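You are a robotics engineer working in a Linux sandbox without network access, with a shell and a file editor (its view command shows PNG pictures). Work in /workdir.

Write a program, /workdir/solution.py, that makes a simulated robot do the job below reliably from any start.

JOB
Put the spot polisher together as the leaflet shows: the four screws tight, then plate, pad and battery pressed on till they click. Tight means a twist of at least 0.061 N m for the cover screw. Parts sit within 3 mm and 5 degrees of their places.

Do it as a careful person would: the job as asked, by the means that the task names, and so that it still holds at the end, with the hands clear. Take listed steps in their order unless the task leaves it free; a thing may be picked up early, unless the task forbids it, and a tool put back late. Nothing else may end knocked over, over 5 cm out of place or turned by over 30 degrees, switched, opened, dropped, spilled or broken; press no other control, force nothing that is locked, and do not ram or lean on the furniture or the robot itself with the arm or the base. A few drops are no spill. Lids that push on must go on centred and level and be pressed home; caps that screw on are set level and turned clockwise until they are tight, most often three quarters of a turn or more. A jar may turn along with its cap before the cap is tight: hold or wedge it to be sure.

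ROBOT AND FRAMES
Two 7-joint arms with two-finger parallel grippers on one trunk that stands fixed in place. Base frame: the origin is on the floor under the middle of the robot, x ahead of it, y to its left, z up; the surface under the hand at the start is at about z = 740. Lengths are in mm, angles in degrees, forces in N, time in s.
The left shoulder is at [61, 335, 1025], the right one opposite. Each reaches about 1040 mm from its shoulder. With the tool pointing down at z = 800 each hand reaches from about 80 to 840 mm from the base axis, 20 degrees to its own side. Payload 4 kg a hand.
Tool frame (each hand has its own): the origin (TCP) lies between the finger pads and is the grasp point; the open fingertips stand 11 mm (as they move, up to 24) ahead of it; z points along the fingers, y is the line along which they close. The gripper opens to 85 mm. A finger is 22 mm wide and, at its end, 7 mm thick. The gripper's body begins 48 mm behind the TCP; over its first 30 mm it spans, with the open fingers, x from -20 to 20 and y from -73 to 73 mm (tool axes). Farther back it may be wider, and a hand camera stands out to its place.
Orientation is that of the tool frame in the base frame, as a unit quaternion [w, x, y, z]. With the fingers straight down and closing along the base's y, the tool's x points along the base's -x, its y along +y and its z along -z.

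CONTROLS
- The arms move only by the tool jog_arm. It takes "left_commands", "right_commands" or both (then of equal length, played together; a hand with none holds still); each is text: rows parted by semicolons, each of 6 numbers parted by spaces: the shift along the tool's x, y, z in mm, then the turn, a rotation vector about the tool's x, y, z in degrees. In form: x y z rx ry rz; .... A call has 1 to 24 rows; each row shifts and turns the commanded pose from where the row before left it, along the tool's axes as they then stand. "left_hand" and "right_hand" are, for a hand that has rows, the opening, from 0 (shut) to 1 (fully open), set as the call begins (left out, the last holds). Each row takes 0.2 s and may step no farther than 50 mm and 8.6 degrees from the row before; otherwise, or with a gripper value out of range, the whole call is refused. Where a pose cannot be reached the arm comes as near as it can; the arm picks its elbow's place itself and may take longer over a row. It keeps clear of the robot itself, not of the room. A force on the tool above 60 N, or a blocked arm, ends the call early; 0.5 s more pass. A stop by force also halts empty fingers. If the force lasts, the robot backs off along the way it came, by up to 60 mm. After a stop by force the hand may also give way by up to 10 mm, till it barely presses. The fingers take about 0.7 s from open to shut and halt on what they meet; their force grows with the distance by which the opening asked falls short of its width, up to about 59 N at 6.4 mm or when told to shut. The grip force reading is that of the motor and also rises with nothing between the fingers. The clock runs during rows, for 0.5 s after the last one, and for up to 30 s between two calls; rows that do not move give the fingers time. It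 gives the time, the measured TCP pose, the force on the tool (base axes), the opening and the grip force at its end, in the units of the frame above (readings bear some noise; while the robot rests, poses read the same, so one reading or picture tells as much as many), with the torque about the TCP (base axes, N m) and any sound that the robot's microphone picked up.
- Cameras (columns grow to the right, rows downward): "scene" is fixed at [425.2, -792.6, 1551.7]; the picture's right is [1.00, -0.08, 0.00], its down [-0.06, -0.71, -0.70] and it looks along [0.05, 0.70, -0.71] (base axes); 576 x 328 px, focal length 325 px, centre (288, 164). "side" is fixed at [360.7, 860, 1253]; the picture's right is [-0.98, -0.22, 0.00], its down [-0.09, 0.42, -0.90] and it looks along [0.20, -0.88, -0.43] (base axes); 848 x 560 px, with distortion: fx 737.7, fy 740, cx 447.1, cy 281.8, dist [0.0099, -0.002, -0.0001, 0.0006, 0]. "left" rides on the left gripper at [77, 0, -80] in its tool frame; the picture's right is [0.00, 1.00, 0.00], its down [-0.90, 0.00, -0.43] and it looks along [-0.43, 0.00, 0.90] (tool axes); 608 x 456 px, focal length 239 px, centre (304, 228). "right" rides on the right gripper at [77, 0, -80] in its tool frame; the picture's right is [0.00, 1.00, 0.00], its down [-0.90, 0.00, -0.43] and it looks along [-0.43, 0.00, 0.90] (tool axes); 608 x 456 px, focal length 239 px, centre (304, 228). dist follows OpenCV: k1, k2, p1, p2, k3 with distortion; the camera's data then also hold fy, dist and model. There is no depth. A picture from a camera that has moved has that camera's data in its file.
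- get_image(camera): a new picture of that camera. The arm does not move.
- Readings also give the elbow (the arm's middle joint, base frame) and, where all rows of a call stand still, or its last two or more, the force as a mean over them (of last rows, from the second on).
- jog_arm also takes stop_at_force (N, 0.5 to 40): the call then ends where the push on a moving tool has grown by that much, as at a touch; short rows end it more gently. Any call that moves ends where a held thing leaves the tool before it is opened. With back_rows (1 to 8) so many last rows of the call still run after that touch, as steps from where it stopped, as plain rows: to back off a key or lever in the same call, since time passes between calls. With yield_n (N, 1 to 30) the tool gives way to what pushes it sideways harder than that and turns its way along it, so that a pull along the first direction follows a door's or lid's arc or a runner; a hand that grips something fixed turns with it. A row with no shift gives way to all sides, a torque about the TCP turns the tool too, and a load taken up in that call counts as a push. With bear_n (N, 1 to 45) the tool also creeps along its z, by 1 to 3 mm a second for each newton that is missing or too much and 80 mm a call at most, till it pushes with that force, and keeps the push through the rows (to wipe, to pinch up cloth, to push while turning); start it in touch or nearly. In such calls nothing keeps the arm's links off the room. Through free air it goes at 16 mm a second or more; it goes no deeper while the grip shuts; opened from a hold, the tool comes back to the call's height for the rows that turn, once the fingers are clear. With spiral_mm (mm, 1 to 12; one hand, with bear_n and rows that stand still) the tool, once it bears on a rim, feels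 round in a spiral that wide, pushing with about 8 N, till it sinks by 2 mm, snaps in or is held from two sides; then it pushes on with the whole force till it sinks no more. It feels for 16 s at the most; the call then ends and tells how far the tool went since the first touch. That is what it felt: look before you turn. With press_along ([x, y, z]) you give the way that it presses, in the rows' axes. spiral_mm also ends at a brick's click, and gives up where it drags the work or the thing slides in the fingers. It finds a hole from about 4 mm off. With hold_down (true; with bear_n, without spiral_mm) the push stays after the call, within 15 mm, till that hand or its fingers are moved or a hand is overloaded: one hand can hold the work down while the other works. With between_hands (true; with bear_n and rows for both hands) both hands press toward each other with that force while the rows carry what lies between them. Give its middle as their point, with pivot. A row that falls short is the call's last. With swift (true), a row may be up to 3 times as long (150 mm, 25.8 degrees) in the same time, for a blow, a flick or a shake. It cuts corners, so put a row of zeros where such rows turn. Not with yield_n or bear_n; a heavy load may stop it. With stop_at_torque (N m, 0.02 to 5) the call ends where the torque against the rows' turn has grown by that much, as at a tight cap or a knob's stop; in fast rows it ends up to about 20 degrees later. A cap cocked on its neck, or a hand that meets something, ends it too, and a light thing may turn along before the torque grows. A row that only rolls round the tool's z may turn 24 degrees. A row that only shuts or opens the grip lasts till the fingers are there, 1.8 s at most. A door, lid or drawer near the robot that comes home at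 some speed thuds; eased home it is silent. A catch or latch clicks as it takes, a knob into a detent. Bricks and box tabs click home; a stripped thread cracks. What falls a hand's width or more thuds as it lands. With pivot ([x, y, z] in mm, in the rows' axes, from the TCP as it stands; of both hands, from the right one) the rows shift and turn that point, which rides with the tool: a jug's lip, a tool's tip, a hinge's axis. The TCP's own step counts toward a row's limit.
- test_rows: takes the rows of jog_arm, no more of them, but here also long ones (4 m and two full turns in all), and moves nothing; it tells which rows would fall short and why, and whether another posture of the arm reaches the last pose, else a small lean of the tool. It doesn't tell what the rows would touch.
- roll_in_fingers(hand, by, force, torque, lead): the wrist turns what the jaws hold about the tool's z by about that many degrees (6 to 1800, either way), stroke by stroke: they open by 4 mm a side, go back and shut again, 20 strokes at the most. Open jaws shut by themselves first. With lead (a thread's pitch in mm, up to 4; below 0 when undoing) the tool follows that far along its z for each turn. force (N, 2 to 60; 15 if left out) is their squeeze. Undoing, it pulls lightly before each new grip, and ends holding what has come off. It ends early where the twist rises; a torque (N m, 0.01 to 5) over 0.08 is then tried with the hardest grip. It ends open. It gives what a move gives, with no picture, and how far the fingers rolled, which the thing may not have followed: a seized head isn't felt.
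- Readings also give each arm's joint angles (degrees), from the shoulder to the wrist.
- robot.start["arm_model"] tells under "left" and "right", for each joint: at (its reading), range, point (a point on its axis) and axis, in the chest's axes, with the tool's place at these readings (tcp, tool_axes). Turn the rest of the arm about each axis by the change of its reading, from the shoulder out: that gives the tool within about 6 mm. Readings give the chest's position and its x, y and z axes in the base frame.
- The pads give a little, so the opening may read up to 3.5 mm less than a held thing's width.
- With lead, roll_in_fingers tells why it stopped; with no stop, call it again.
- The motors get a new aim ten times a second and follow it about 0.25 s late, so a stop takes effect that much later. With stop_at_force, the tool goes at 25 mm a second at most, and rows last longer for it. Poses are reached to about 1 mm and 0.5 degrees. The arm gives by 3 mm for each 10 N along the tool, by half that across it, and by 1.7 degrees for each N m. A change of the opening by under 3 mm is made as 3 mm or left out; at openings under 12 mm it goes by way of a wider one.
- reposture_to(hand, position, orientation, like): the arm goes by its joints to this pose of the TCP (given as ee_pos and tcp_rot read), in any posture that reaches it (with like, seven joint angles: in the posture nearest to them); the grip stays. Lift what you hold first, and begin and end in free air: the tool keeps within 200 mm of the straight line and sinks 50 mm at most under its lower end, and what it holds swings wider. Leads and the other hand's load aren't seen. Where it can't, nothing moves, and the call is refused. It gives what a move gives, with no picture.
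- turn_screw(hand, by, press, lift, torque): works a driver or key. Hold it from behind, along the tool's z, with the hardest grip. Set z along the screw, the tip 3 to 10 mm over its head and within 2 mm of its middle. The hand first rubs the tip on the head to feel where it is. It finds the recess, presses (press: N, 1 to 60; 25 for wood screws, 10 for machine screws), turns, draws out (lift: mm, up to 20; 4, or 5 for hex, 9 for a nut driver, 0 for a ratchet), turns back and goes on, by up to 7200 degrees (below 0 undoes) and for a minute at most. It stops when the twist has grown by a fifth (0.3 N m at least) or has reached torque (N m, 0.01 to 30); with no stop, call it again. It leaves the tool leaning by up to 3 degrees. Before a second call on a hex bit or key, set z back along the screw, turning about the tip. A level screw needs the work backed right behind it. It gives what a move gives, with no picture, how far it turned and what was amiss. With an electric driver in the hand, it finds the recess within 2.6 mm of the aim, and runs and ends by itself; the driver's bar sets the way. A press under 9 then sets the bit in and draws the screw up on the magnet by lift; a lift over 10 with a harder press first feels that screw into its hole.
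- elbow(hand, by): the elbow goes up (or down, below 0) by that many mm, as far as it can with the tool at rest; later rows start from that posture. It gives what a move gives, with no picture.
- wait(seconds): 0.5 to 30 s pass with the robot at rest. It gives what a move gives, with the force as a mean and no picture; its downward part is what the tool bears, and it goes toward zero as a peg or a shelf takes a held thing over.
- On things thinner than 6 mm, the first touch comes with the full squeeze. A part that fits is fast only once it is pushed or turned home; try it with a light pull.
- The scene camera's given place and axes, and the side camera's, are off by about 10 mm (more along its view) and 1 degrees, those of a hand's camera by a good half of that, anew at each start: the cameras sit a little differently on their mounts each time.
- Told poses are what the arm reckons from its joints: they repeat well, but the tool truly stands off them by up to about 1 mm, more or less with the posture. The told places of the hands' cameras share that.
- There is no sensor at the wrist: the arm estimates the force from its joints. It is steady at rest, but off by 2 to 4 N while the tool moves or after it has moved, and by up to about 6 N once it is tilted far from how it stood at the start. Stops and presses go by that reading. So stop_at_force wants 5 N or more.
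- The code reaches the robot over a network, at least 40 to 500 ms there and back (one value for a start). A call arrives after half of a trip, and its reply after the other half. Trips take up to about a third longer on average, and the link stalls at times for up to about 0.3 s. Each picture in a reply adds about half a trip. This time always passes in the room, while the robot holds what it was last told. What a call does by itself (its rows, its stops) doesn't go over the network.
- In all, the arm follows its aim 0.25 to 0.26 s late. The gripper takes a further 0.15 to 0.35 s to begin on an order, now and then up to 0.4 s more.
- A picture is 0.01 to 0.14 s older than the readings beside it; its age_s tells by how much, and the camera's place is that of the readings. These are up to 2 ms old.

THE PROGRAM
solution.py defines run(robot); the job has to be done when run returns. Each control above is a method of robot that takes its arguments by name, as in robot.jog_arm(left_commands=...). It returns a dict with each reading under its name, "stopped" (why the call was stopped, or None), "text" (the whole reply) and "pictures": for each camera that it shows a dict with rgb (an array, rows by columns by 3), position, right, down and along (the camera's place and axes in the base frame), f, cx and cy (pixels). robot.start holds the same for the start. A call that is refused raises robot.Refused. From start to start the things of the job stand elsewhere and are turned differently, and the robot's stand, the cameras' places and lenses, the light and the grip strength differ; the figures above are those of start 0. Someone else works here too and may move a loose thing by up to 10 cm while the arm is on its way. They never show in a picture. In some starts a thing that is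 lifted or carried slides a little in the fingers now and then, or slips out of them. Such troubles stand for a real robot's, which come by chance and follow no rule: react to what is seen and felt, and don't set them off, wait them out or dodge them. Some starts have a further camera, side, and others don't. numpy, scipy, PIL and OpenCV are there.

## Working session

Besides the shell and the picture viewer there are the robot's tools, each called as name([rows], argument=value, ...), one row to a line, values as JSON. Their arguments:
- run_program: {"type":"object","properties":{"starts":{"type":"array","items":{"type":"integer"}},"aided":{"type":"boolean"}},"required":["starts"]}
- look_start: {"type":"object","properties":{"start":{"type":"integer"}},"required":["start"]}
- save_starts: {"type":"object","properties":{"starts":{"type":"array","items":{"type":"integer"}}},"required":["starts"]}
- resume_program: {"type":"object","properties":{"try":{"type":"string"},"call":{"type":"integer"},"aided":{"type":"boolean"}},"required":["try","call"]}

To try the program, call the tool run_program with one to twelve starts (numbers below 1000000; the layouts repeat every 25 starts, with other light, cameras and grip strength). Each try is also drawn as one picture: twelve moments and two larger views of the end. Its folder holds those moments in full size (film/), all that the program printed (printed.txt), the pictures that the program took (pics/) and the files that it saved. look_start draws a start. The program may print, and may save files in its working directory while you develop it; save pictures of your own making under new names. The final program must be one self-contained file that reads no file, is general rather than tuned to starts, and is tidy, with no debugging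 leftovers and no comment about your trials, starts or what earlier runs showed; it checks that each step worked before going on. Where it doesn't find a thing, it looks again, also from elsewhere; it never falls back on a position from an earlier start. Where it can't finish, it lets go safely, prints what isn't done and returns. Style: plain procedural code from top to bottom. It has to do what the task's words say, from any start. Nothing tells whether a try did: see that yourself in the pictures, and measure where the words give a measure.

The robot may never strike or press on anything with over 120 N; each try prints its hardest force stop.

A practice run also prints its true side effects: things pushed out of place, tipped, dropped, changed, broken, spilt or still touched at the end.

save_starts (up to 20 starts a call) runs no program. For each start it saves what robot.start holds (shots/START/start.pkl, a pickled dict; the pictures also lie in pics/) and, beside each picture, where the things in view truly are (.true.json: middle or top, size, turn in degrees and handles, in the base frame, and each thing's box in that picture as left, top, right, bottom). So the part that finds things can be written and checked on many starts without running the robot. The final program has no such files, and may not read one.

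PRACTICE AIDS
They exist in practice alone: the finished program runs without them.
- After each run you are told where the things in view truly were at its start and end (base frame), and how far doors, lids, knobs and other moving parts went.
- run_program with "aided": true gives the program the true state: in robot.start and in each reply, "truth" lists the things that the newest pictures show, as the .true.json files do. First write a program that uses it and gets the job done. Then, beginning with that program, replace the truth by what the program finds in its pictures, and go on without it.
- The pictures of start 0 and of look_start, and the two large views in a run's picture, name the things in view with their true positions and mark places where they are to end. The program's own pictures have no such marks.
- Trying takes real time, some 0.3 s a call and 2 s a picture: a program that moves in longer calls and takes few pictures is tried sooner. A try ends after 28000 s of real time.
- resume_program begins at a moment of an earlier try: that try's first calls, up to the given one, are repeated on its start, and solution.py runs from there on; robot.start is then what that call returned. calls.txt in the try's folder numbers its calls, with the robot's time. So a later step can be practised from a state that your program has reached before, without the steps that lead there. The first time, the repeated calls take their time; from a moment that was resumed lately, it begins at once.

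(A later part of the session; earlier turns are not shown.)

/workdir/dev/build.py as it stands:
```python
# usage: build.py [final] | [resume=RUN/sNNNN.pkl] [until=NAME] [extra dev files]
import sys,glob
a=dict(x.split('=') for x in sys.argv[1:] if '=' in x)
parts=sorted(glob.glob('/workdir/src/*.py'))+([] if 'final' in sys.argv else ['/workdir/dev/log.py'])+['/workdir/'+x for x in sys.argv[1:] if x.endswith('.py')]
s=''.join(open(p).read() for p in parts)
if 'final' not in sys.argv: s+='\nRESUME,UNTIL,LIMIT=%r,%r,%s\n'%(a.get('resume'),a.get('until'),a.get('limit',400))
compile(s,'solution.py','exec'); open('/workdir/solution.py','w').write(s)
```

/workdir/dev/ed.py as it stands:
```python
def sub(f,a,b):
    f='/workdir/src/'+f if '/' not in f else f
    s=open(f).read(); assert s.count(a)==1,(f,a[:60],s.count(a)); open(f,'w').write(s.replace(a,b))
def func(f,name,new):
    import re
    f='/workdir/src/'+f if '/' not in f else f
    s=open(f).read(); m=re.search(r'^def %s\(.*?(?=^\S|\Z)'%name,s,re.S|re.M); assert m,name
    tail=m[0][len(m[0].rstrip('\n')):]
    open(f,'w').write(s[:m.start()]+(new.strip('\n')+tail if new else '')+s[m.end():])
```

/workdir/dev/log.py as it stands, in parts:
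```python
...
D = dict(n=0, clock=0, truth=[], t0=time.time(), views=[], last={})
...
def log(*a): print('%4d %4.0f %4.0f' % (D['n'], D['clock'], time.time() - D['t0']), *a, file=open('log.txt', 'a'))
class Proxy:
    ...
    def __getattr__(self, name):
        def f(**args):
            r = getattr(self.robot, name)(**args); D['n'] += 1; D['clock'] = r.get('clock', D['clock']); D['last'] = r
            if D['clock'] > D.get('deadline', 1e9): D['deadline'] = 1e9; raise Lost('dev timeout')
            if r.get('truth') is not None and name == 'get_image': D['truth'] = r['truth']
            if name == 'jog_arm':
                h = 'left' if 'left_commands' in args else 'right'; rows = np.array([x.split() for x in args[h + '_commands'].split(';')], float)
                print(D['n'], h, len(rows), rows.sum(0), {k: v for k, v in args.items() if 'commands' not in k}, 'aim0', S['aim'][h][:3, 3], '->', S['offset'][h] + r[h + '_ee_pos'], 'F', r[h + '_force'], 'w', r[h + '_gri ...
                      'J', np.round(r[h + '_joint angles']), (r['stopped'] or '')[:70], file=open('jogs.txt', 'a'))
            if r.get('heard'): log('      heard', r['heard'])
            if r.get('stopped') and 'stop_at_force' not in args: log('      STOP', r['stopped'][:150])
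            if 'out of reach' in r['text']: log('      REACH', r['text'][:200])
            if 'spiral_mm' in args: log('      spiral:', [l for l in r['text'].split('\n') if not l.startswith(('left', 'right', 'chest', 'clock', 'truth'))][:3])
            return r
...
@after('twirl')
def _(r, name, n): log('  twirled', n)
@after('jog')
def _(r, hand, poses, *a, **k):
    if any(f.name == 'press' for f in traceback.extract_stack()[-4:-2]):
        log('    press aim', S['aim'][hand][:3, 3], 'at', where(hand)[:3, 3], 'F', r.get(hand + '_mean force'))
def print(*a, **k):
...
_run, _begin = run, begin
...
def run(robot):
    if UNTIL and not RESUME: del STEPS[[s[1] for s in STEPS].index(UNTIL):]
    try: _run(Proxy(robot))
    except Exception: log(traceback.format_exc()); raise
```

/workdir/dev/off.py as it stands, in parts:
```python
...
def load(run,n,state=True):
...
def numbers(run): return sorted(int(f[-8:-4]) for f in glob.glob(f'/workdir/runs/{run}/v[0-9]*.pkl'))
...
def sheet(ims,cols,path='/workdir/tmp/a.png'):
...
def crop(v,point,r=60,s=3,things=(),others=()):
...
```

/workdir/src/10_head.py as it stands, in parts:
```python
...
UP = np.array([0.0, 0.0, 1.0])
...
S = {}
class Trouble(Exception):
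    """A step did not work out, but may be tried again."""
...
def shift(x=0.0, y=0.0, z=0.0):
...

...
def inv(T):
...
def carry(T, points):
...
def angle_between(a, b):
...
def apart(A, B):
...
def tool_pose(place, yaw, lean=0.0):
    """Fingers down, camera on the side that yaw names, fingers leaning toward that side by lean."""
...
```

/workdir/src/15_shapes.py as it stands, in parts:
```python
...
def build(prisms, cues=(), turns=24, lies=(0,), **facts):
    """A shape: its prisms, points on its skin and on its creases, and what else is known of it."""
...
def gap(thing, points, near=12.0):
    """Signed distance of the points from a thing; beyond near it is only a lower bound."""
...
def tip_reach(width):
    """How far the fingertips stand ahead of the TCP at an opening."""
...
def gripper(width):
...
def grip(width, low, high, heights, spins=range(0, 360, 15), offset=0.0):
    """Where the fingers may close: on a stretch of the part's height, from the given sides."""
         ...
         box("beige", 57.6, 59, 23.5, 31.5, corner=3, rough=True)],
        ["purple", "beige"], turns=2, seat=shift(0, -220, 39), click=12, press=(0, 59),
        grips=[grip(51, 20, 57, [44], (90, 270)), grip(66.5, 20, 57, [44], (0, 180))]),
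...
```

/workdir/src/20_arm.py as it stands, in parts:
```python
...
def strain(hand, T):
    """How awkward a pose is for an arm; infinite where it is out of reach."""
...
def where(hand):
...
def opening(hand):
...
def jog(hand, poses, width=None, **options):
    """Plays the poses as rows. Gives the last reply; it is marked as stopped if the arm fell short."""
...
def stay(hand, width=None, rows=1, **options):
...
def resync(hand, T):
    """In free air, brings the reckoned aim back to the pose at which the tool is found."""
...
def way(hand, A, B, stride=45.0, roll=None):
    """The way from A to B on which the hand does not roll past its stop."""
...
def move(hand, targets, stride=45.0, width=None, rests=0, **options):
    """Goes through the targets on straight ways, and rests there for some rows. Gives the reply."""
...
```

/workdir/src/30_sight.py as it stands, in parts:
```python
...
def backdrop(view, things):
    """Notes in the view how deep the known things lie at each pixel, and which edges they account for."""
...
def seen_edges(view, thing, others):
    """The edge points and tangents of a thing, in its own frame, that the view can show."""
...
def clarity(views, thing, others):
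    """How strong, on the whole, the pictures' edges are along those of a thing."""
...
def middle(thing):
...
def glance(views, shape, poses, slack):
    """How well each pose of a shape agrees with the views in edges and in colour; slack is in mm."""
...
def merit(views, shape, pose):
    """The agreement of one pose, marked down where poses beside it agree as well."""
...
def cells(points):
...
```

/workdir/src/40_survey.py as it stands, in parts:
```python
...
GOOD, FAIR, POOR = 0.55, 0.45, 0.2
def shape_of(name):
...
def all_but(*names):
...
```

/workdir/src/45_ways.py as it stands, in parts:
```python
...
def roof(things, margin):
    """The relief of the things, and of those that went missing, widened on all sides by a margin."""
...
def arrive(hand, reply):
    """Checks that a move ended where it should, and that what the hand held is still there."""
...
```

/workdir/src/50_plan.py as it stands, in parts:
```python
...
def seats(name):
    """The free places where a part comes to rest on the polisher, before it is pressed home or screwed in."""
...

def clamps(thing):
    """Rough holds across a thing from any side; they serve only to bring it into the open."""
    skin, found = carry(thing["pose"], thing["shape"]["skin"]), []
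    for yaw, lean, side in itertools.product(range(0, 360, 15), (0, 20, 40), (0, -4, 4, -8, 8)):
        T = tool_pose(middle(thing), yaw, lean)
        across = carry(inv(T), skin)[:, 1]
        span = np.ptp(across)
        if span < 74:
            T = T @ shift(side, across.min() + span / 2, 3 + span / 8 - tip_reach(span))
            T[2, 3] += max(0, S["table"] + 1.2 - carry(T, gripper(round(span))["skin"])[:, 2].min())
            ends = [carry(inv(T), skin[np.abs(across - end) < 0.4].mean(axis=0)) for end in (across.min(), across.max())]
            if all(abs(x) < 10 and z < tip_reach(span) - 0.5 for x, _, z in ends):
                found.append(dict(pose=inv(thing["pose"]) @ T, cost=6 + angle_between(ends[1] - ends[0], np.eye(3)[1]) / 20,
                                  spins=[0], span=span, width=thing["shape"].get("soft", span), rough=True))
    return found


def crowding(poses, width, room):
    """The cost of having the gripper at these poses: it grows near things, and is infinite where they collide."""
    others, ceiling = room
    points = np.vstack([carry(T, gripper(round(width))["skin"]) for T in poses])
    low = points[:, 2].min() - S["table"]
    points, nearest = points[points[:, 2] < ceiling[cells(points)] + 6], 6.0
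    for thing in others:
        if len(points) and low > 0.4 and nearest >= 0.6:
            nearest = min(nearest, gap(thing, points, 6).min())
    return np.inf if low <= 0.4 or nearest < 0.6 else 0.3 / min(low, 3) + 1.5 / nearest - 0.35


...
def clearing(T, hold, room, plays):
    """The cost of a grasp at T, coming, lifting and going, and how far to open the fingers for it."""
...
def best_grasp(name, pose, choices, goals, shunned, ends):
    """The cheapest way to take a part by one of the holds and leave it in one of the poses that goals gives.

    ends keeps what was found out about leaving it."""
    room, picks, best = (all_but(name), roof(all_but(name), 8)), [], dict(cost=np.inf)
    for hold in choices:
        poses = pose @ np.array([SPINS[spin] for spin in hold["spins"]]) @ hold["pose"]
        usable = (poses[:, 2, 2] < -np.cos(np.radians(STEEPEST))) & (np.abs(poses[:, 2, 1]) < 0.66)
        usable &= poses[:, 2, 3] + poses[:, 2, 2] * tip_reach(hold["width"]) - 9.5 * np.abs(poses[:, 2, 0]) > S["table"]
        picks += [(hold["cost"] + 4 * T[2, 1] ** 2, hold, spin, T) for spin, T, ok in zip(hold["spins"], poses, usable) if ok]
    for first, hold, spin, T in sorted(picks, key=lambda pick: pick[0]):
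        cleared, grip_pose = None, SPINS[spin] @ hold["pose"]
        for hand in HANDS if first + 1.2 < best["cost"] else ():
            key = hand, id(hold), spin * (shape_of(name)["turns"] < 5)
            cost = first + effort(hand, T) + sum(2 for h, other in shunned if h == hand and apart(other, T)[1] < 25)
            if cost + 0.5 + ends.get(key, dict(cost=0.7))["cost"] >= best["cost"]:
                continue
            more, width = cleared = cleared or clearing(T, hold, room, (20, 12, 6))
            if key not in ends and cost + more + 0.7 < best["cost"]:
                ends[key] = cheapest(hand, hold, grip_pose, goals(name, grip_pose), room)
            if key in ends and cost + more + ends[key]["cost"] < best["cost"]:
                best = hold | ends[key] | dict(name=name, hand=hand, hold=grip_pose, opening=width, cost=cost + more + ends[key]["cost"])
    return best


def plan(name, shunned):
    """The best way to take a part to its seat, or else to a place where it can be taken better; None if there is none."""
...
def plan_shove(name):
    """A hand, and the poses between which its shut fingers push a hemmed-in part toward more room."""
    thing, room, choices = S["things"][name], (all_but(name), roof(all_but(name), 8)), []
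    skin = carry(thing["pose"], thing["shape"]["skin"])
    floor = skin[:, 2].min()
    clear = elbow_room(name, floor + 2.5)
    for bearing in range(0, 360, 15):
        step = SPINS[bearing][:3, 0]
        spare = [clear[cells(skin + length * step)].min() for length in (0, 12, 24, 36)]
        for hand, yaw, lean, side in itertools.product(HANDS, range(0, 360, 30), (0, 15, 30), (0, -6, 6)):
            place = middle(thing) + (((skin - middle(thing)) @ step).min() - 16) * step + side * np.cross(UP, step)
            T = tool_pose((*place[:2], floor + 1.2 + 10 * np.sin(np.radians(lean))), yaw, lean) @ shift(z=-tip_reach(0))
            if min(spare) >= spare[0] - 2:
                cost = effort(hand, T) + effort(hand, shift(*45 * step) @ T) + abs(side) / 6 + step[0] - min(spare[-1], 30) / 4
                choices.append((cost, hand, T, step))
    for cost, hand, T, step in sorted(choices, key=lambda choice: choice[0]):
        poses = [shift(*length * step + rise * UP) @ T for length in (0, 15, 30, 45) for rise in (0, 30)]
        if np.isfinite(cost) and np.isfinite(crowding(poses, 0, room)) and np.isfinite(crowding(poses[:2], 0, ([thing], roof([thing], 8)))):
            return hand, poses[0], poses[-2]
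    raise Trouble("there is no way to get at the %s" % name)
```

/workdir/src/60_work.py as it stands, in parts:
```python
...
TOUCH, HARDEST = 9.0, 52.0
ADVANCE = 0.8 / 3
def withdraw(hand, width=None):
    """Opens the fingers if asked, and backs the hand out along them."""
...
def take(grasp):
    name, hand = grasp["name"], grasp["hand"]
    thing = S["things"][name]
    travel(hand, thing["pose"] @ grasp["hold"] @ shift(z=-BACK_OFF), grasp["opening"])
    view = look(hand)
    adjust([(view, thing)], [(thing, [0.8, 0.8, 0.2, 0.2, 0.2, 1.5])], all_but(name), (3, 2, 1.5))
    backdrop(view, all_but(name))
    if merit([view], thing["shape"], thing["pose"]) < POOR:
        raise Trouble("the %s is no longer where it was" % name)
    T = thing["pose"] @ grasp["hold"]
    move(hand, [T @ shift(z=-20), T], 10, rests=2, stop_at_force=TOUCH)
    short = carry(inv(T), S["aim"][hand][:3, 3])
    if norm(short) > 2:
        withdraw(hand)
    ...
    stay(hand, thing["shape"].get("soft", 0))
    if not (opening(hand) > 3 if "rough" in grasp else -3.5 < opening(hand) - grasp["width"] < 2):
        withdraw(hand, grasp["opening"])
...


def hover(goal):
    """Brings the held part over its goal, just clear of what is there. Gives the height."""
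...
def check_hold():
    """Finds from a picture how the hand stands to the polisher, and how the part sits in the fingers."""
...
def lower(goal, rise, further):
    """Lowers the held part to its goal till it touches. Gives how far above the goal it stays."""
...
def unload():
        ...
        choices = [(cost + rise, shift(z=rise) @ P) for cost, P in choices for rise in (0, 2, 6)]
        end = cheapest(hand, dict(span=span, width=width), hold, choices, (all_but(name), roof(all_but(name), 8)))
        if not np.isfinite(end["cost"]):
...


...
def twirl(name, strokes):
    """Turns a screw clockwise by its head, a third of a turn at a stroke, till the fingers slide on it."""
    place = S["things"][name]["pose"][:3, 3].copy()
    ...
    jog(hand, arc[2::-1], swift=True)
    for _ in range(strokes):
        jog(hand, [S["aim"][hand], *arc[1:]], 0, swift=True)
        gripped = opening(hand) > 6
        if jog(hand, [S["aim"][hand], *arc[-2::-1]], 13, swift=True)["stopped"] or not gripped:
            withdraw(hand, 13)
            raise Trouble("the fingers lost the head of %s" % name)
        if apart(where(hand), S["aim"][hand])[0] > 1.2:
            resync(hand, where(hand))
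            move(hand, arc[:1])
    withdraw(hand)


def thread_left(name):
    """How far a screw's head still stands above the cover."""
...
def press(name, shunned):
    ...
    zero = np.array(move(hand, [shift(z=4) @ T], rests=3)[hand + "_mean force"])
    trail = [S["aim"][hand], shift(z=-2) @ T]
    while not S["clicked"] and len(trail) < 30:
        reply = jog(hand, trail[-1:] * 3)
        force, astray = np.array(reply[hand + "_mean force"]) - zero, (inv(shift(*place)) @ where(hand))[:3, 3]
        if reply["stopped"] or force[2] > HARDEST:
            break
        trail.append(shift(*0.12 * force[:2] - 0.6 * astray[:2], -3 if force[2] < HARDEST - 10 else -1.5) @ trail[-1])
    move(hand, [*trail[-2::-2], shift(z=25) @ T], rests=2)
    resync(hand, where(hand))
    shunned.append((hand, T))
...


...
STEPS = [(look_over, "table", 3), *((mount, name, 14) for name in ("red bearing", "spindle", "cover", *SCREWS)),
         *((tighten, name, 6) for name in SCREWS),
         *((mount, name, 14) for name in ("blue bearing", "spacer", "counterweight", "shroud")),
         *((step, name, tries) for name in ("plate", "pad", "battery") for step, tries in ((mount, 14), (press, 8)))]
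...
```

```bash
cd /workdir && grep -E "^(23[5-9]|26[4-7]|29[01]) " runs/018_start0/jogs.txt | cut -c1-330; grep -E "^(40[6-9]|41[01]|48[23]|58[3-6]) " runs/018_start3/jogs.txt | cut -c1-250
cat > tmp/t1.py <<'E'
exec(open('/workdir/dev/off.py').read())
run='018_start0'; N=numbers(run); print([n for n in N if 214<n<270])
ims=[]
for n in [n for n in N if n in (216,218,220,224,237,265)]:
    v=load(run,n); x=S['things']['screw 3']
    ims.append(crop(v,middle(x),100,2,[x,S['things']['block'],S['things']['key stand']],all_but()))
sheet(ims,3)
E
python3 tmp/t1.py
```

```text
235 right 2 [  0.    0.  -65.4   0.    0.    0. ] {} aim0 [ 653.9 -256.8  790.1] -> [ 653.8 -256.6  855.5] F [-0.9, 0.3, 0.4] w 85.1 0.1 J [  1.  49. -12.  67.  10.  64. -44.] 
236 right 8 [ 42.   84.3  54.8   0.    0.  -15. ] {'right_hand': 0.42226000562221266} aim0 [ 653.9 -256.8  855.4] -> [ 656.4 -351.5  799.9] F [-1.2, -1.3, 0.6] w 36.4 0.0 J [ -9.  54. -14.  70.  14.  58. -22.] 
238 right 7 [ 0.3 -0.5 34.6  0.   0.   0. ] {'stop_at_force': 9.0} aim0 [ 656.  -351.6  800.2] -> [ 656.3 -351.6  785.3] F [-0.8, -0.5, 1.6] w 36.1 0.1 J [ -9.  55. -14.  70.  14.  56. -22.] stopped in row 4 (right hand): the force on the tool changed by as muc
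239 right 5 [  0.   0. -35.   0.   0.   0.] {} aim0 [ 656.3 -351.6  785.3] -> [ 656.4 -351.   820.4] F [-1.3, 0.9, -1.1] w 36.4 0.0 J [ -9.  52. -14.  69.  13.  60. -21.] 
264 right 8 [ 41.6  83.8  54.8   0.    0.  -15. ] {'right_hand': 0.4222606125455674} aim0 [ 654.1 -257.4  855.4] -> [ 655.6 -351.8  800.7] F [-0.5, 0.3, 0.2] w 36.1 0.1 J [ -8.  53. -11.  70.  11.  57. -20.] 
266 right 6 [ 0.8 -0.8 35.1 -0.  -0.  -0. ] {'stop_at_force': 9.0} aim0 [ 655.5 -351.8  800.7] -> [ 657.7 -351.5  785.6] F [-1.4, 0.0, 0.7] w 36.1 0.0 J [ -8.  54. -11.  71.  11.  56. -20.] stopped in row 4 (right hand): the force on the tool changed by as muc
267 right 5 [  0.   0. -35.   0.   0.   0.] {} aim0 [ 657.7 -351.5  785.6] -> [ 656.9 -351.   820. ] F [-0.5, 0.2, -1.1] w 36.1 0.1 J [ -8.  52. -11.  69.  10.  60. -20.] 
290 left 5 [-1.  -0.3  0.5  0.   0.   0. ] {'left_hand': 1.0} aim0 [ 381.1  500.1 1000.5] -> [ 380.1  500.1 1000.4] F [0.2, -0.2, -1.5] w 85.1 0.0 J [-45.  12. -20. 103.   4.  66.   3.] 
291 right 18 [  18.   319.9 -156.5    0.     0.  -100. ] {'right_hand': 1.0} aim0 [ 723.5 -377.4  843.4] -> [ 746.2 -519.8  908.4] F [-1.4, 1.3, -0.5] w 85.1 0.1 J [-16.  74. -18.   3.  17. 103.  61.] 
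406 left 7 [ -2.2  12.3   0.    0.    0.  120. ] {'swift': True, 'left_hand': 0.0} aim0 [612.4  14.4 834.8] -> [604.9   7.2 835.7] F [3.4, 1.6, 1.9] w 7.6 39.0 J [ 21.  57. -23.  57.  21.  69.  63.] 
407 left 7 [  -2.2  -12.3    0.     0.     0.  -120. ] {'swift': True, 'left_hand': 0.15294117647058825} aim0 [605.    7.1 834.8] -> [612.   14.1 835.3] F [0.8, -0.7, 1.1] w 13.6 0.0 J [ 52.  64.  59.  59. -52.  80. -18.] 
408 left 7 [ -2.2  12.3   0.    0.    0.  120. ] {'swift': True, 'left_hand': 0.0} aim0 [612.4  14.4 834.8] -> [605.6   6.6 842.5] F [-0.6, -0.6, 5.9] w 0.0 29.6 J [ 21.  56. -23.  58.  21.  69.  63.] 
409 left 7 [  -2.2  -12.3    0.     0.     0.  -120. ] {'swift': True, 'left_hand': 0.15294117647058825} aim0 [605.    7.1 834.8] -> [611.5  14.3 835.2] F [-0.1, 1.0, 1.2] w 12.8 0.1 J [ 52.  64.  59.  59. -52.  80. -18.] 
410 left 1 [0. 0. 0. 0. 0. 0.] {'left_hand': 0.15294117647058825} aim0 [612.4  14.4 834.8] -> [611.7  14.6 835.3] F [-0.3, 1.1, 1.1] w 12.8 0.1 J [ 52.  64.  59.  59. -52.  80. -18.] 
411 left 5 [  0.   0. -35.   0.   0.   0.] {} aim0 [612.4  14.4 834.8] -> [612.   15.2 870.7] F [0.3, 1.2, -0.3] w 12.8 0.1 J [ 51.  62.  60.  56. -50.  84. -19.] 
482 left 7 [   2.2   12.3    0.     0.     0.  -120. ] {'swift': True, 'left_hand': 0.15294117647058825} aim0 [554.   72.8 834.8] -> [547.5  64.9 834.7] F [-0.3, 1.2, 0.2] w 13.2 0.0 J [ 62.  62.  72.  82. -59.  78.  -3.] 
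483 left 7 [  2.2 -12.3   0.    0.    0.  120. ] {'swift': True, 'left_hand': 0.0} aim0 [546.7  65.4 834.8] -> [549.3  70.5 837.3] F [-0.8, 1.0, 0.8] w 0.0 29.0 J [ 48.  48.  36.  82. -30.  60.  34.] stopped in row 4 (left hand): the held thing left 
583 right 7 [ -2.2  12.3   0.    0.    0.  120. ] {'swift': True, 'right_hand': 0.0} aim0 [605.   72.7 834.8] -> [613.  65. 838.] F [-0.2, 1.4, 2.5] w 0.0 28.7 J [ 43.  63.  26.  41. -23.  78. -42.] 
584 right 7 [  -2.2  -12.3    0.     0.     0.  -120. ] {'swift': True, 'right_hand': 0.15294117647058825} aim0 [612.3  65.3 834.8] -> [605.3  72.  835.7] F [-0.9, 1.1, 0.1] w 12.8 0.0 J [ 23.  70. -53.  41.  50.  84.  50.] 
585 right 1 [0. 0. 0. 0. 0. 0.] {'right_hand': 0.15294117647058825} aim0 [605.   72.7 834.8] -> [604.9  72.5 835.5] F [-0.7, 1.1, -0.1] w 12.8 0.2 J [ 23.  70. -53.  41.  50.  84.  50.] 
586 right 5 [  0.   0. -35.   0.   0.   0.] {} aim0 [605.   72.7 834.8] -> [604.2  73.3 870.4] F [0.0, 0.8, -1.9] w 12.8 0.0 J [ 24.  68. -53.  38.  48.  88.  52.] 
[215, 218, 220, 224, 228, 231, 234, 237, 242, 245, 248, 252, 256, 259, 262, 265]
```

View /workdir/tmp/a.png

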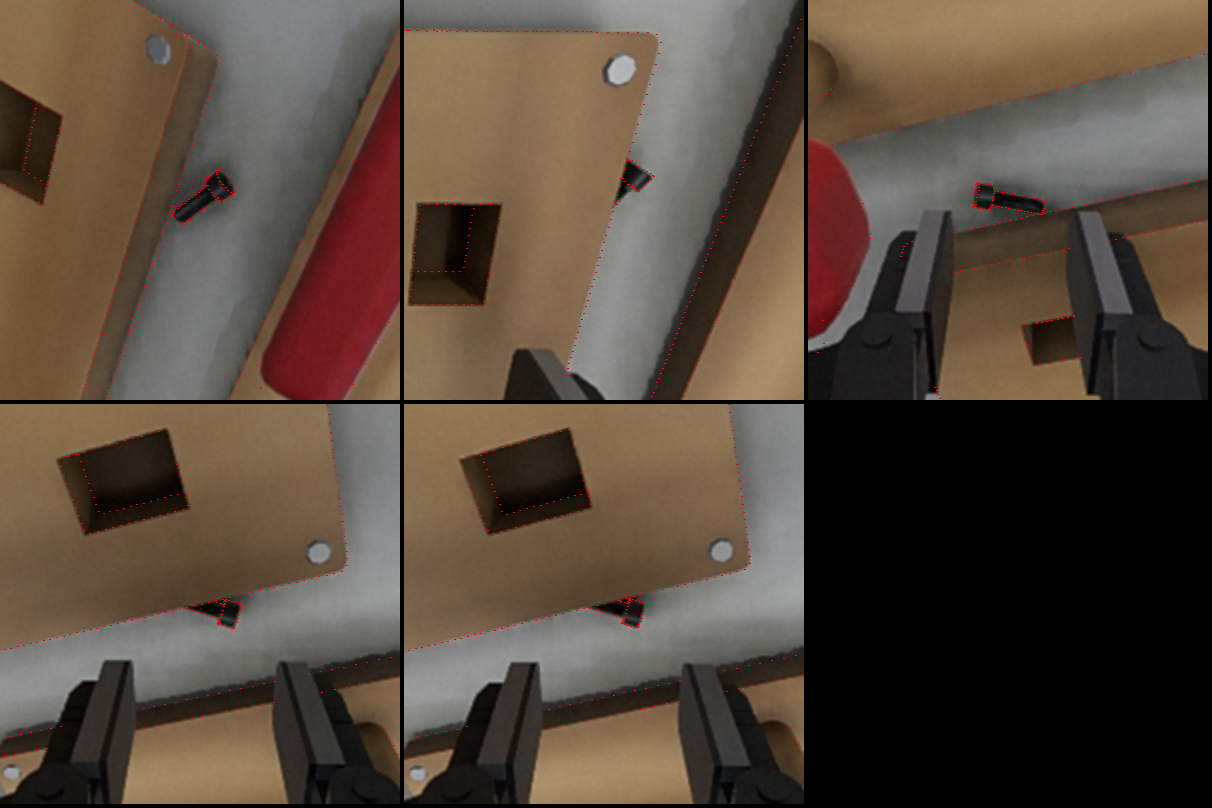

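```bash
cd /workdir && python3 - <<'E'
import sys; sys.path.insert(0,'dev')
from ed import *
f='50_plan.py'
func(f,'clamps','''
def clamps(thing):
    """Rough holds across a thing from any side; they serve only to bring it into the open."""
    skin, found = carry(thing["pose"], thing["shape"]["skin"]), []
    for yaw, lean, side in itertools.product(range(0, 360, 15), (0, 20, 40), (0, -4, 4, -7, 7)):
        T = tool_pose(middle(thing), yaw, lean) @ shift(x=side)
        local = carry(inv(T), skin)
        local = local[np.abs(local[:, 0]) < 11]
        span = np.ptp(local[:, 1])
        if span < 74:
            ends = [local[np.abs(local[:, 1] - end) < 0.4].mean(axis=0) for end in (local[:, 1].min(), local[:, 1].max())]
            G = T @ shift(0, local[:, 1].min() + span / 2, 3 + span / 8 - tip_reach(span))
            G[2, 3] += max(0, S["table"] + 1.2 - carry(G, gripper(round(span))["skin"])[:, 2].min())
            if all(z < tip_reach(span) - 0.5 for _, _, z in carry(inv(G) @ T, ends)):
                askew = angle_between(ends[1] - ends[0], np.eye(3)[1])
                found.append(dict(pose=inv(thing["pose"]) @ G, cost=6 + askew / 30 + abs(side) / 7 + lean / 20 + 20 * span / thing["shape"]["size"].max() / 20,
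                                  spins=[0], span=span, width=thing["shape"].get("soft", span), rough=True))
    return found
''')
sub(f," + 20 * span / thing[\"shape\"][\"size\"].max() / 20,"," + span / 25,")
func(f,'crowding','''
def room_for(name, margin=0.0):
    return all_but(name), roof(all_but(name), 8), margin


def crowding(poses, width, room):
    """The cost of having the gripper at these poses: it grows near things, and is infinite where they collide."""
    others, ceiling, margin = room
    points = np.vstack([carry(T, gripper(round(width))["skin"]) for T in poses])
    low = points[:, 2].min() - S["table"]
    points, nearest = points[points[:, 2] < ceiling[cells(points)] + 6], 6.0
    for thing in others:
        if len(points) and low > 0.4 and nearest >= 0.6:
            nearest = min(nearest, gap(thing, points, 7).min() - margin)
    return np.inf if low <= 0.4 or nearest < 0.6 else 0.3 / min(low, 3) + 1.5 / nearest - 0.35
''')
sub(f,'''    room, picks, best = (all_but(name), roof(all_but(name), 8)), [], dict(cost=np.inf)''','''    room, picks, best = room_for(name), [], dict(cost=np.inf)''')
sub(f,'clearing(T, hold, room, (20, 12, 6))','clearing(T, hold, (*room[:2], 0.8), (20, 12, 6))')
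sub(f,'S["things"][name], (all_but(name), roof(all_but(name), 8)), []','S["things"][name], room_for(name, 0.8), []')
sub(f,'([thing], roof([thing], 8)))','([thing], roof([thing], 8), 0))')
f='60_work.py'
sub(f,'choices, (all_but(name), roof(all_but(name), 8)))','choices, room_for(name))')
sub(f,'''    if merit([view], thing["shape"], thing["pose"]) < POOR:
''','''    if len(seen_edges(view, thing, all_but(name))) > 30 and merit([view], thing["shape"], thing["pose"]) + clarity([view], thing, all_but(name)) < FAIR:
''')
sub(f,'''-3.5 < opening(hand) - grasp["width"] < 2):''','''-3.5 < opening(hand) - grasp["width"] < 2 + 3 * ("soft" in thing["shape"])):''')
func(f,'insert','''
def bear_down(hand, T, zero, depth):
    """Pushes straight down from T, harder and harder, till something clicks. Gives the aims on the way."""
    trail = [T, shift(z=-2) @ T]
    while not S["clicked"] and len(trail) < 30:
        reply = jog(hand, trail[-1:] * 3)
        force, astray = reply[hand + "_mean force"] - zero, (where(hand) - T)[:3, 3]
        if reply["stopped"]:
            return [S["aim"][hand]]
        if force[2] > HARDEST or astray[2] < -depth:
            return trail
        trail.append(shift(*0.12 * force[:2] - 0.6 * astray[:2], -3 if force[2] < HARDEST - 10 else -1.5) @ trail[-1])
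    return trail[:-1]


def insert(grasp):
    """Puts the held part on its seat, feeling for it if it catches."""
    name, hand, goal = grasp["name"], grasp["hand"], grasp["goal"]
    shape = shape_of(name)
    for may_feel in "click" not in shape, True:
        rise = hover(goal)
        check_hold()
        T, zero = goal @ S["held"]["hold"], np.array(S["reading"][hand + "_force"])
        if not np.isfinite(strain(hand, T)) or apart(T, goal @ grasp["hold"])[1] > 15:
            break
        high = lower(goal, rise, 0 if "drops" in shape else 2)
        if high > 1.3 and may_feel and "soft" not in shape:
            stay(hand, rows=3, bear_n=8, spiral_mm=3, press_along=(-T[2, :3]).tolist())
            high = where(hand)[2, 3] - T[2, 3] - 0.5
        if high < 1.3 or S["clicked"] or "soft" in shape:
            if "tippy" in shape:
                bear_down(hand, T, zero, shape["click"] + 2)
                move(hand, [shift(z=where(hand)[2, 3] - T[2, 3] + 1) @ T], 8, rests=1)
            S["things"][name].update(pose=shift(z=seats(name)[0][2, 3] - goal[2, 3] - S["clicked"] * shape.get("click", 0)) @ goal, placed=True)
            return
        arrive(hand, move(hand, [shift(z=rise) @ T], 10, rests=2))
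        resync(hand, where(hand))
    raise Trouble("the %s does not go onto its seat" % name)
''')
sub(f,'''    trail = [S["aim"][hand], shift(z=-2) @ T]
    while not S["clicked"] and len(trail) < 30:
        reply = jog(hand, trail[-1:] * 3)
        force, astray = np.array(reply[hand + "_mean force"]) - zero, (inv(shift(*place)) @ where(hand))[:3, 3]
        if reply["stopped"] or force[2] > HARDEST:
            break
        trail.append(shift(*0.12 * force[:2] - 0.6 * astray[:2], -3 if force[2] < HARDEST - 10 else -1.5) @ trail[-1])
    move(hand, [*trail[-2::-2], shift(z=25) @ T], rests=2)
''','''    move(hand, [*bear_down(hand, T, zero, thing["shape"]["click"] + 6)[::-2], shift(z=25) @ T], rests=2)
''')
sub(f,'''    for _ in range(strokes):
        jog(hand, [S["aim"][hand], *arc[1:]], 0, swift=True)
        gripped = opening(hand) > 6
        if jog(hand, [S["aim"][hand], *arc[-2::-1]], 13, swift=True)["stopped"] or not gripped:
            withdraw(hand, 13)
            raise Trouble("the fingers lost the head of %s" % name)
        if apart(where(hand), S["aim"][hand])[0] > 1.2:
            resync(hand, where(hand))
            move(hand, arc[:1])
    withdraw(hand)
''','''    done = 0
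    while done < strokes and not jog(hand, [S["aim"][hand], *arc[1:]], 0, swift=True)["stopped"] and opening(hand) > 6:
        done += 1
        if jog(hand, [S["aim"][hand], *arc[-2::-1]], 13, swift=True)["stopped"]:
            break
        if apart(where(hand), S["aim"][hand])[0] > 1.2:
            resync(hand, where(hand))
            move(hand, arc[:1])
    withdraw(hand, 13)
    return done
''')
sub(f,'''"""Turns a screw clockwise by its head, a third of a turn at a stroke, till the fingers slide on it."""''','''"""Turns a screw clockwise by its head, a third of a turn at a stroke. Gives how many strokes kept their grip."""''')
func(f,'tighten','''
def tighten(name, last_strokes):
    """Runs a screw down. It is tight once its head was seen on the cover and the fingers have since slid round it under full grip."""
    height = thread_left(name) if last_strokes else shape_of(name)["thread"]
    if height > 0.5:
        last_strokes[:] = [0]
        twirl(name, round(height / ADVANCE) + 1)
    else:
        last_strokes.append(twirl(name, 4 - sum(last_strokes)))
    return sum(last_strokes) >= 4
''')
sub(f,"(tighten, name, 6)","(tighten, name, 12)")
f='15_shapes.py'
sub(f,"soft=35","soft=32")
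sub(f,"click=12,","click=12, tippy=True,")
f='/workdir/dev/log.py'
sub(f,"if D['clock'] > D.get('deadline', 1e9):","if name == 'get_image' and D['clock'] > D.get('deadline', 1e9):")
sub(f,"log('      REACH', r['text'][:200])","log('      REACH')")
sub(f,"log('  twirled', n)","log('  twirled', r, 'of', n)")
sub(f,"f.name == 'press'","f.name == 'bear_down'")
sub(f,"    try: _run(","    if SKIP: STEPS[:] = [s for s in STEPS if s[0].__name__ not in SKIP and s[1].replace(' ', '') not in SKIP]\n    try: _run(")
sub('/workdir/dev/build.py',"LIMIT=%r,%r,%s\\n'%(a.get('resume'),a.get('until'),a.get('limit',400))","LIMIT,SKIP=%r,%r,%s,%r\\n'%(a.get('resume'),a.get('until'),a.get('limit',400),a.get('skip','').split(','))")
E
cat > tmp/t1.py <<'E'
exec(open('/workdir/dev/off.py').read())
run='018_start0'
v=load(run,224); x=S['things']['screw 3']; backdrop(v,all_but('screw 3')); print(glance([v],x['shape'],x['pose'][None],.7),merit([v],x['shape'],x['pose']),clarity([v],x,all_but('screw 3')))
for run,n,name in ('018_start0',224,'screw 3'),('018_start3',290,'screw 4'),('018_start20',225,'screw 4'),('018_start11',228,'screw 3'):
    n=min(m for m in numbers(run) if m>=n); load(run,n); S['held']=None; t=time.time(); p=plan(name,[]); x=S['things'][name]
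    if p:
        T=x['pose']@p['hold']; print(run,p['hand'],p['final'],'rough' in p,'span %.0f open %.0f cost %.1f'%(p['span'],p['opening'],p['cost']),'lean %.0f'%angle_between(T[:3,2],-UP),carry(inv(T),middle(x)),'axis',T[:3,:3].T@x['pose'][:3,2],'%.0fs'%(time.time()-t))
    else: print(run,None)
E
python3 tmp/t1.py
```

```text
[0.17] 0.01694366302304011 0.6476543159280411
018_start0 right False True span 23 open 43 cost 20.2 lean 0 [-7.    0.45 21.64] axis [ 0.5  -0.86 -0.1 ] 22s
018_start3 right False True span 24 open 44 cost 16.8 lean 0 [-7.    0.32 21.82] axis [ 0.36 -0.93 -0.1 ] 21s
018_start20 left False True span 8 open 14 cost 15.9 lean 0 [ 4.    0.17 22.52] axis [ 0.99 -0.03 -0.1 ] 21s
018_start11 right False True span 24 open 44 cost 16.2 lean 20 [-5.72  0.1  22.78] axis [ 0.09 -0.99 -0.08] 20s
```

```bash
cd /workdir && ls && wc -l src/*
```

```text
dev
pics
runs
shots
solution.py
src
start0
tmp
   88 src/10_head.py
  241 src/15_shapes.py
  104 src/20_arm.py
  354 src/30_sight.py
   99 src/40_survey.py
  174 src/45_ways.py
  217 src/50_plan.py
  305 src/60_work.py
 1582 total
```

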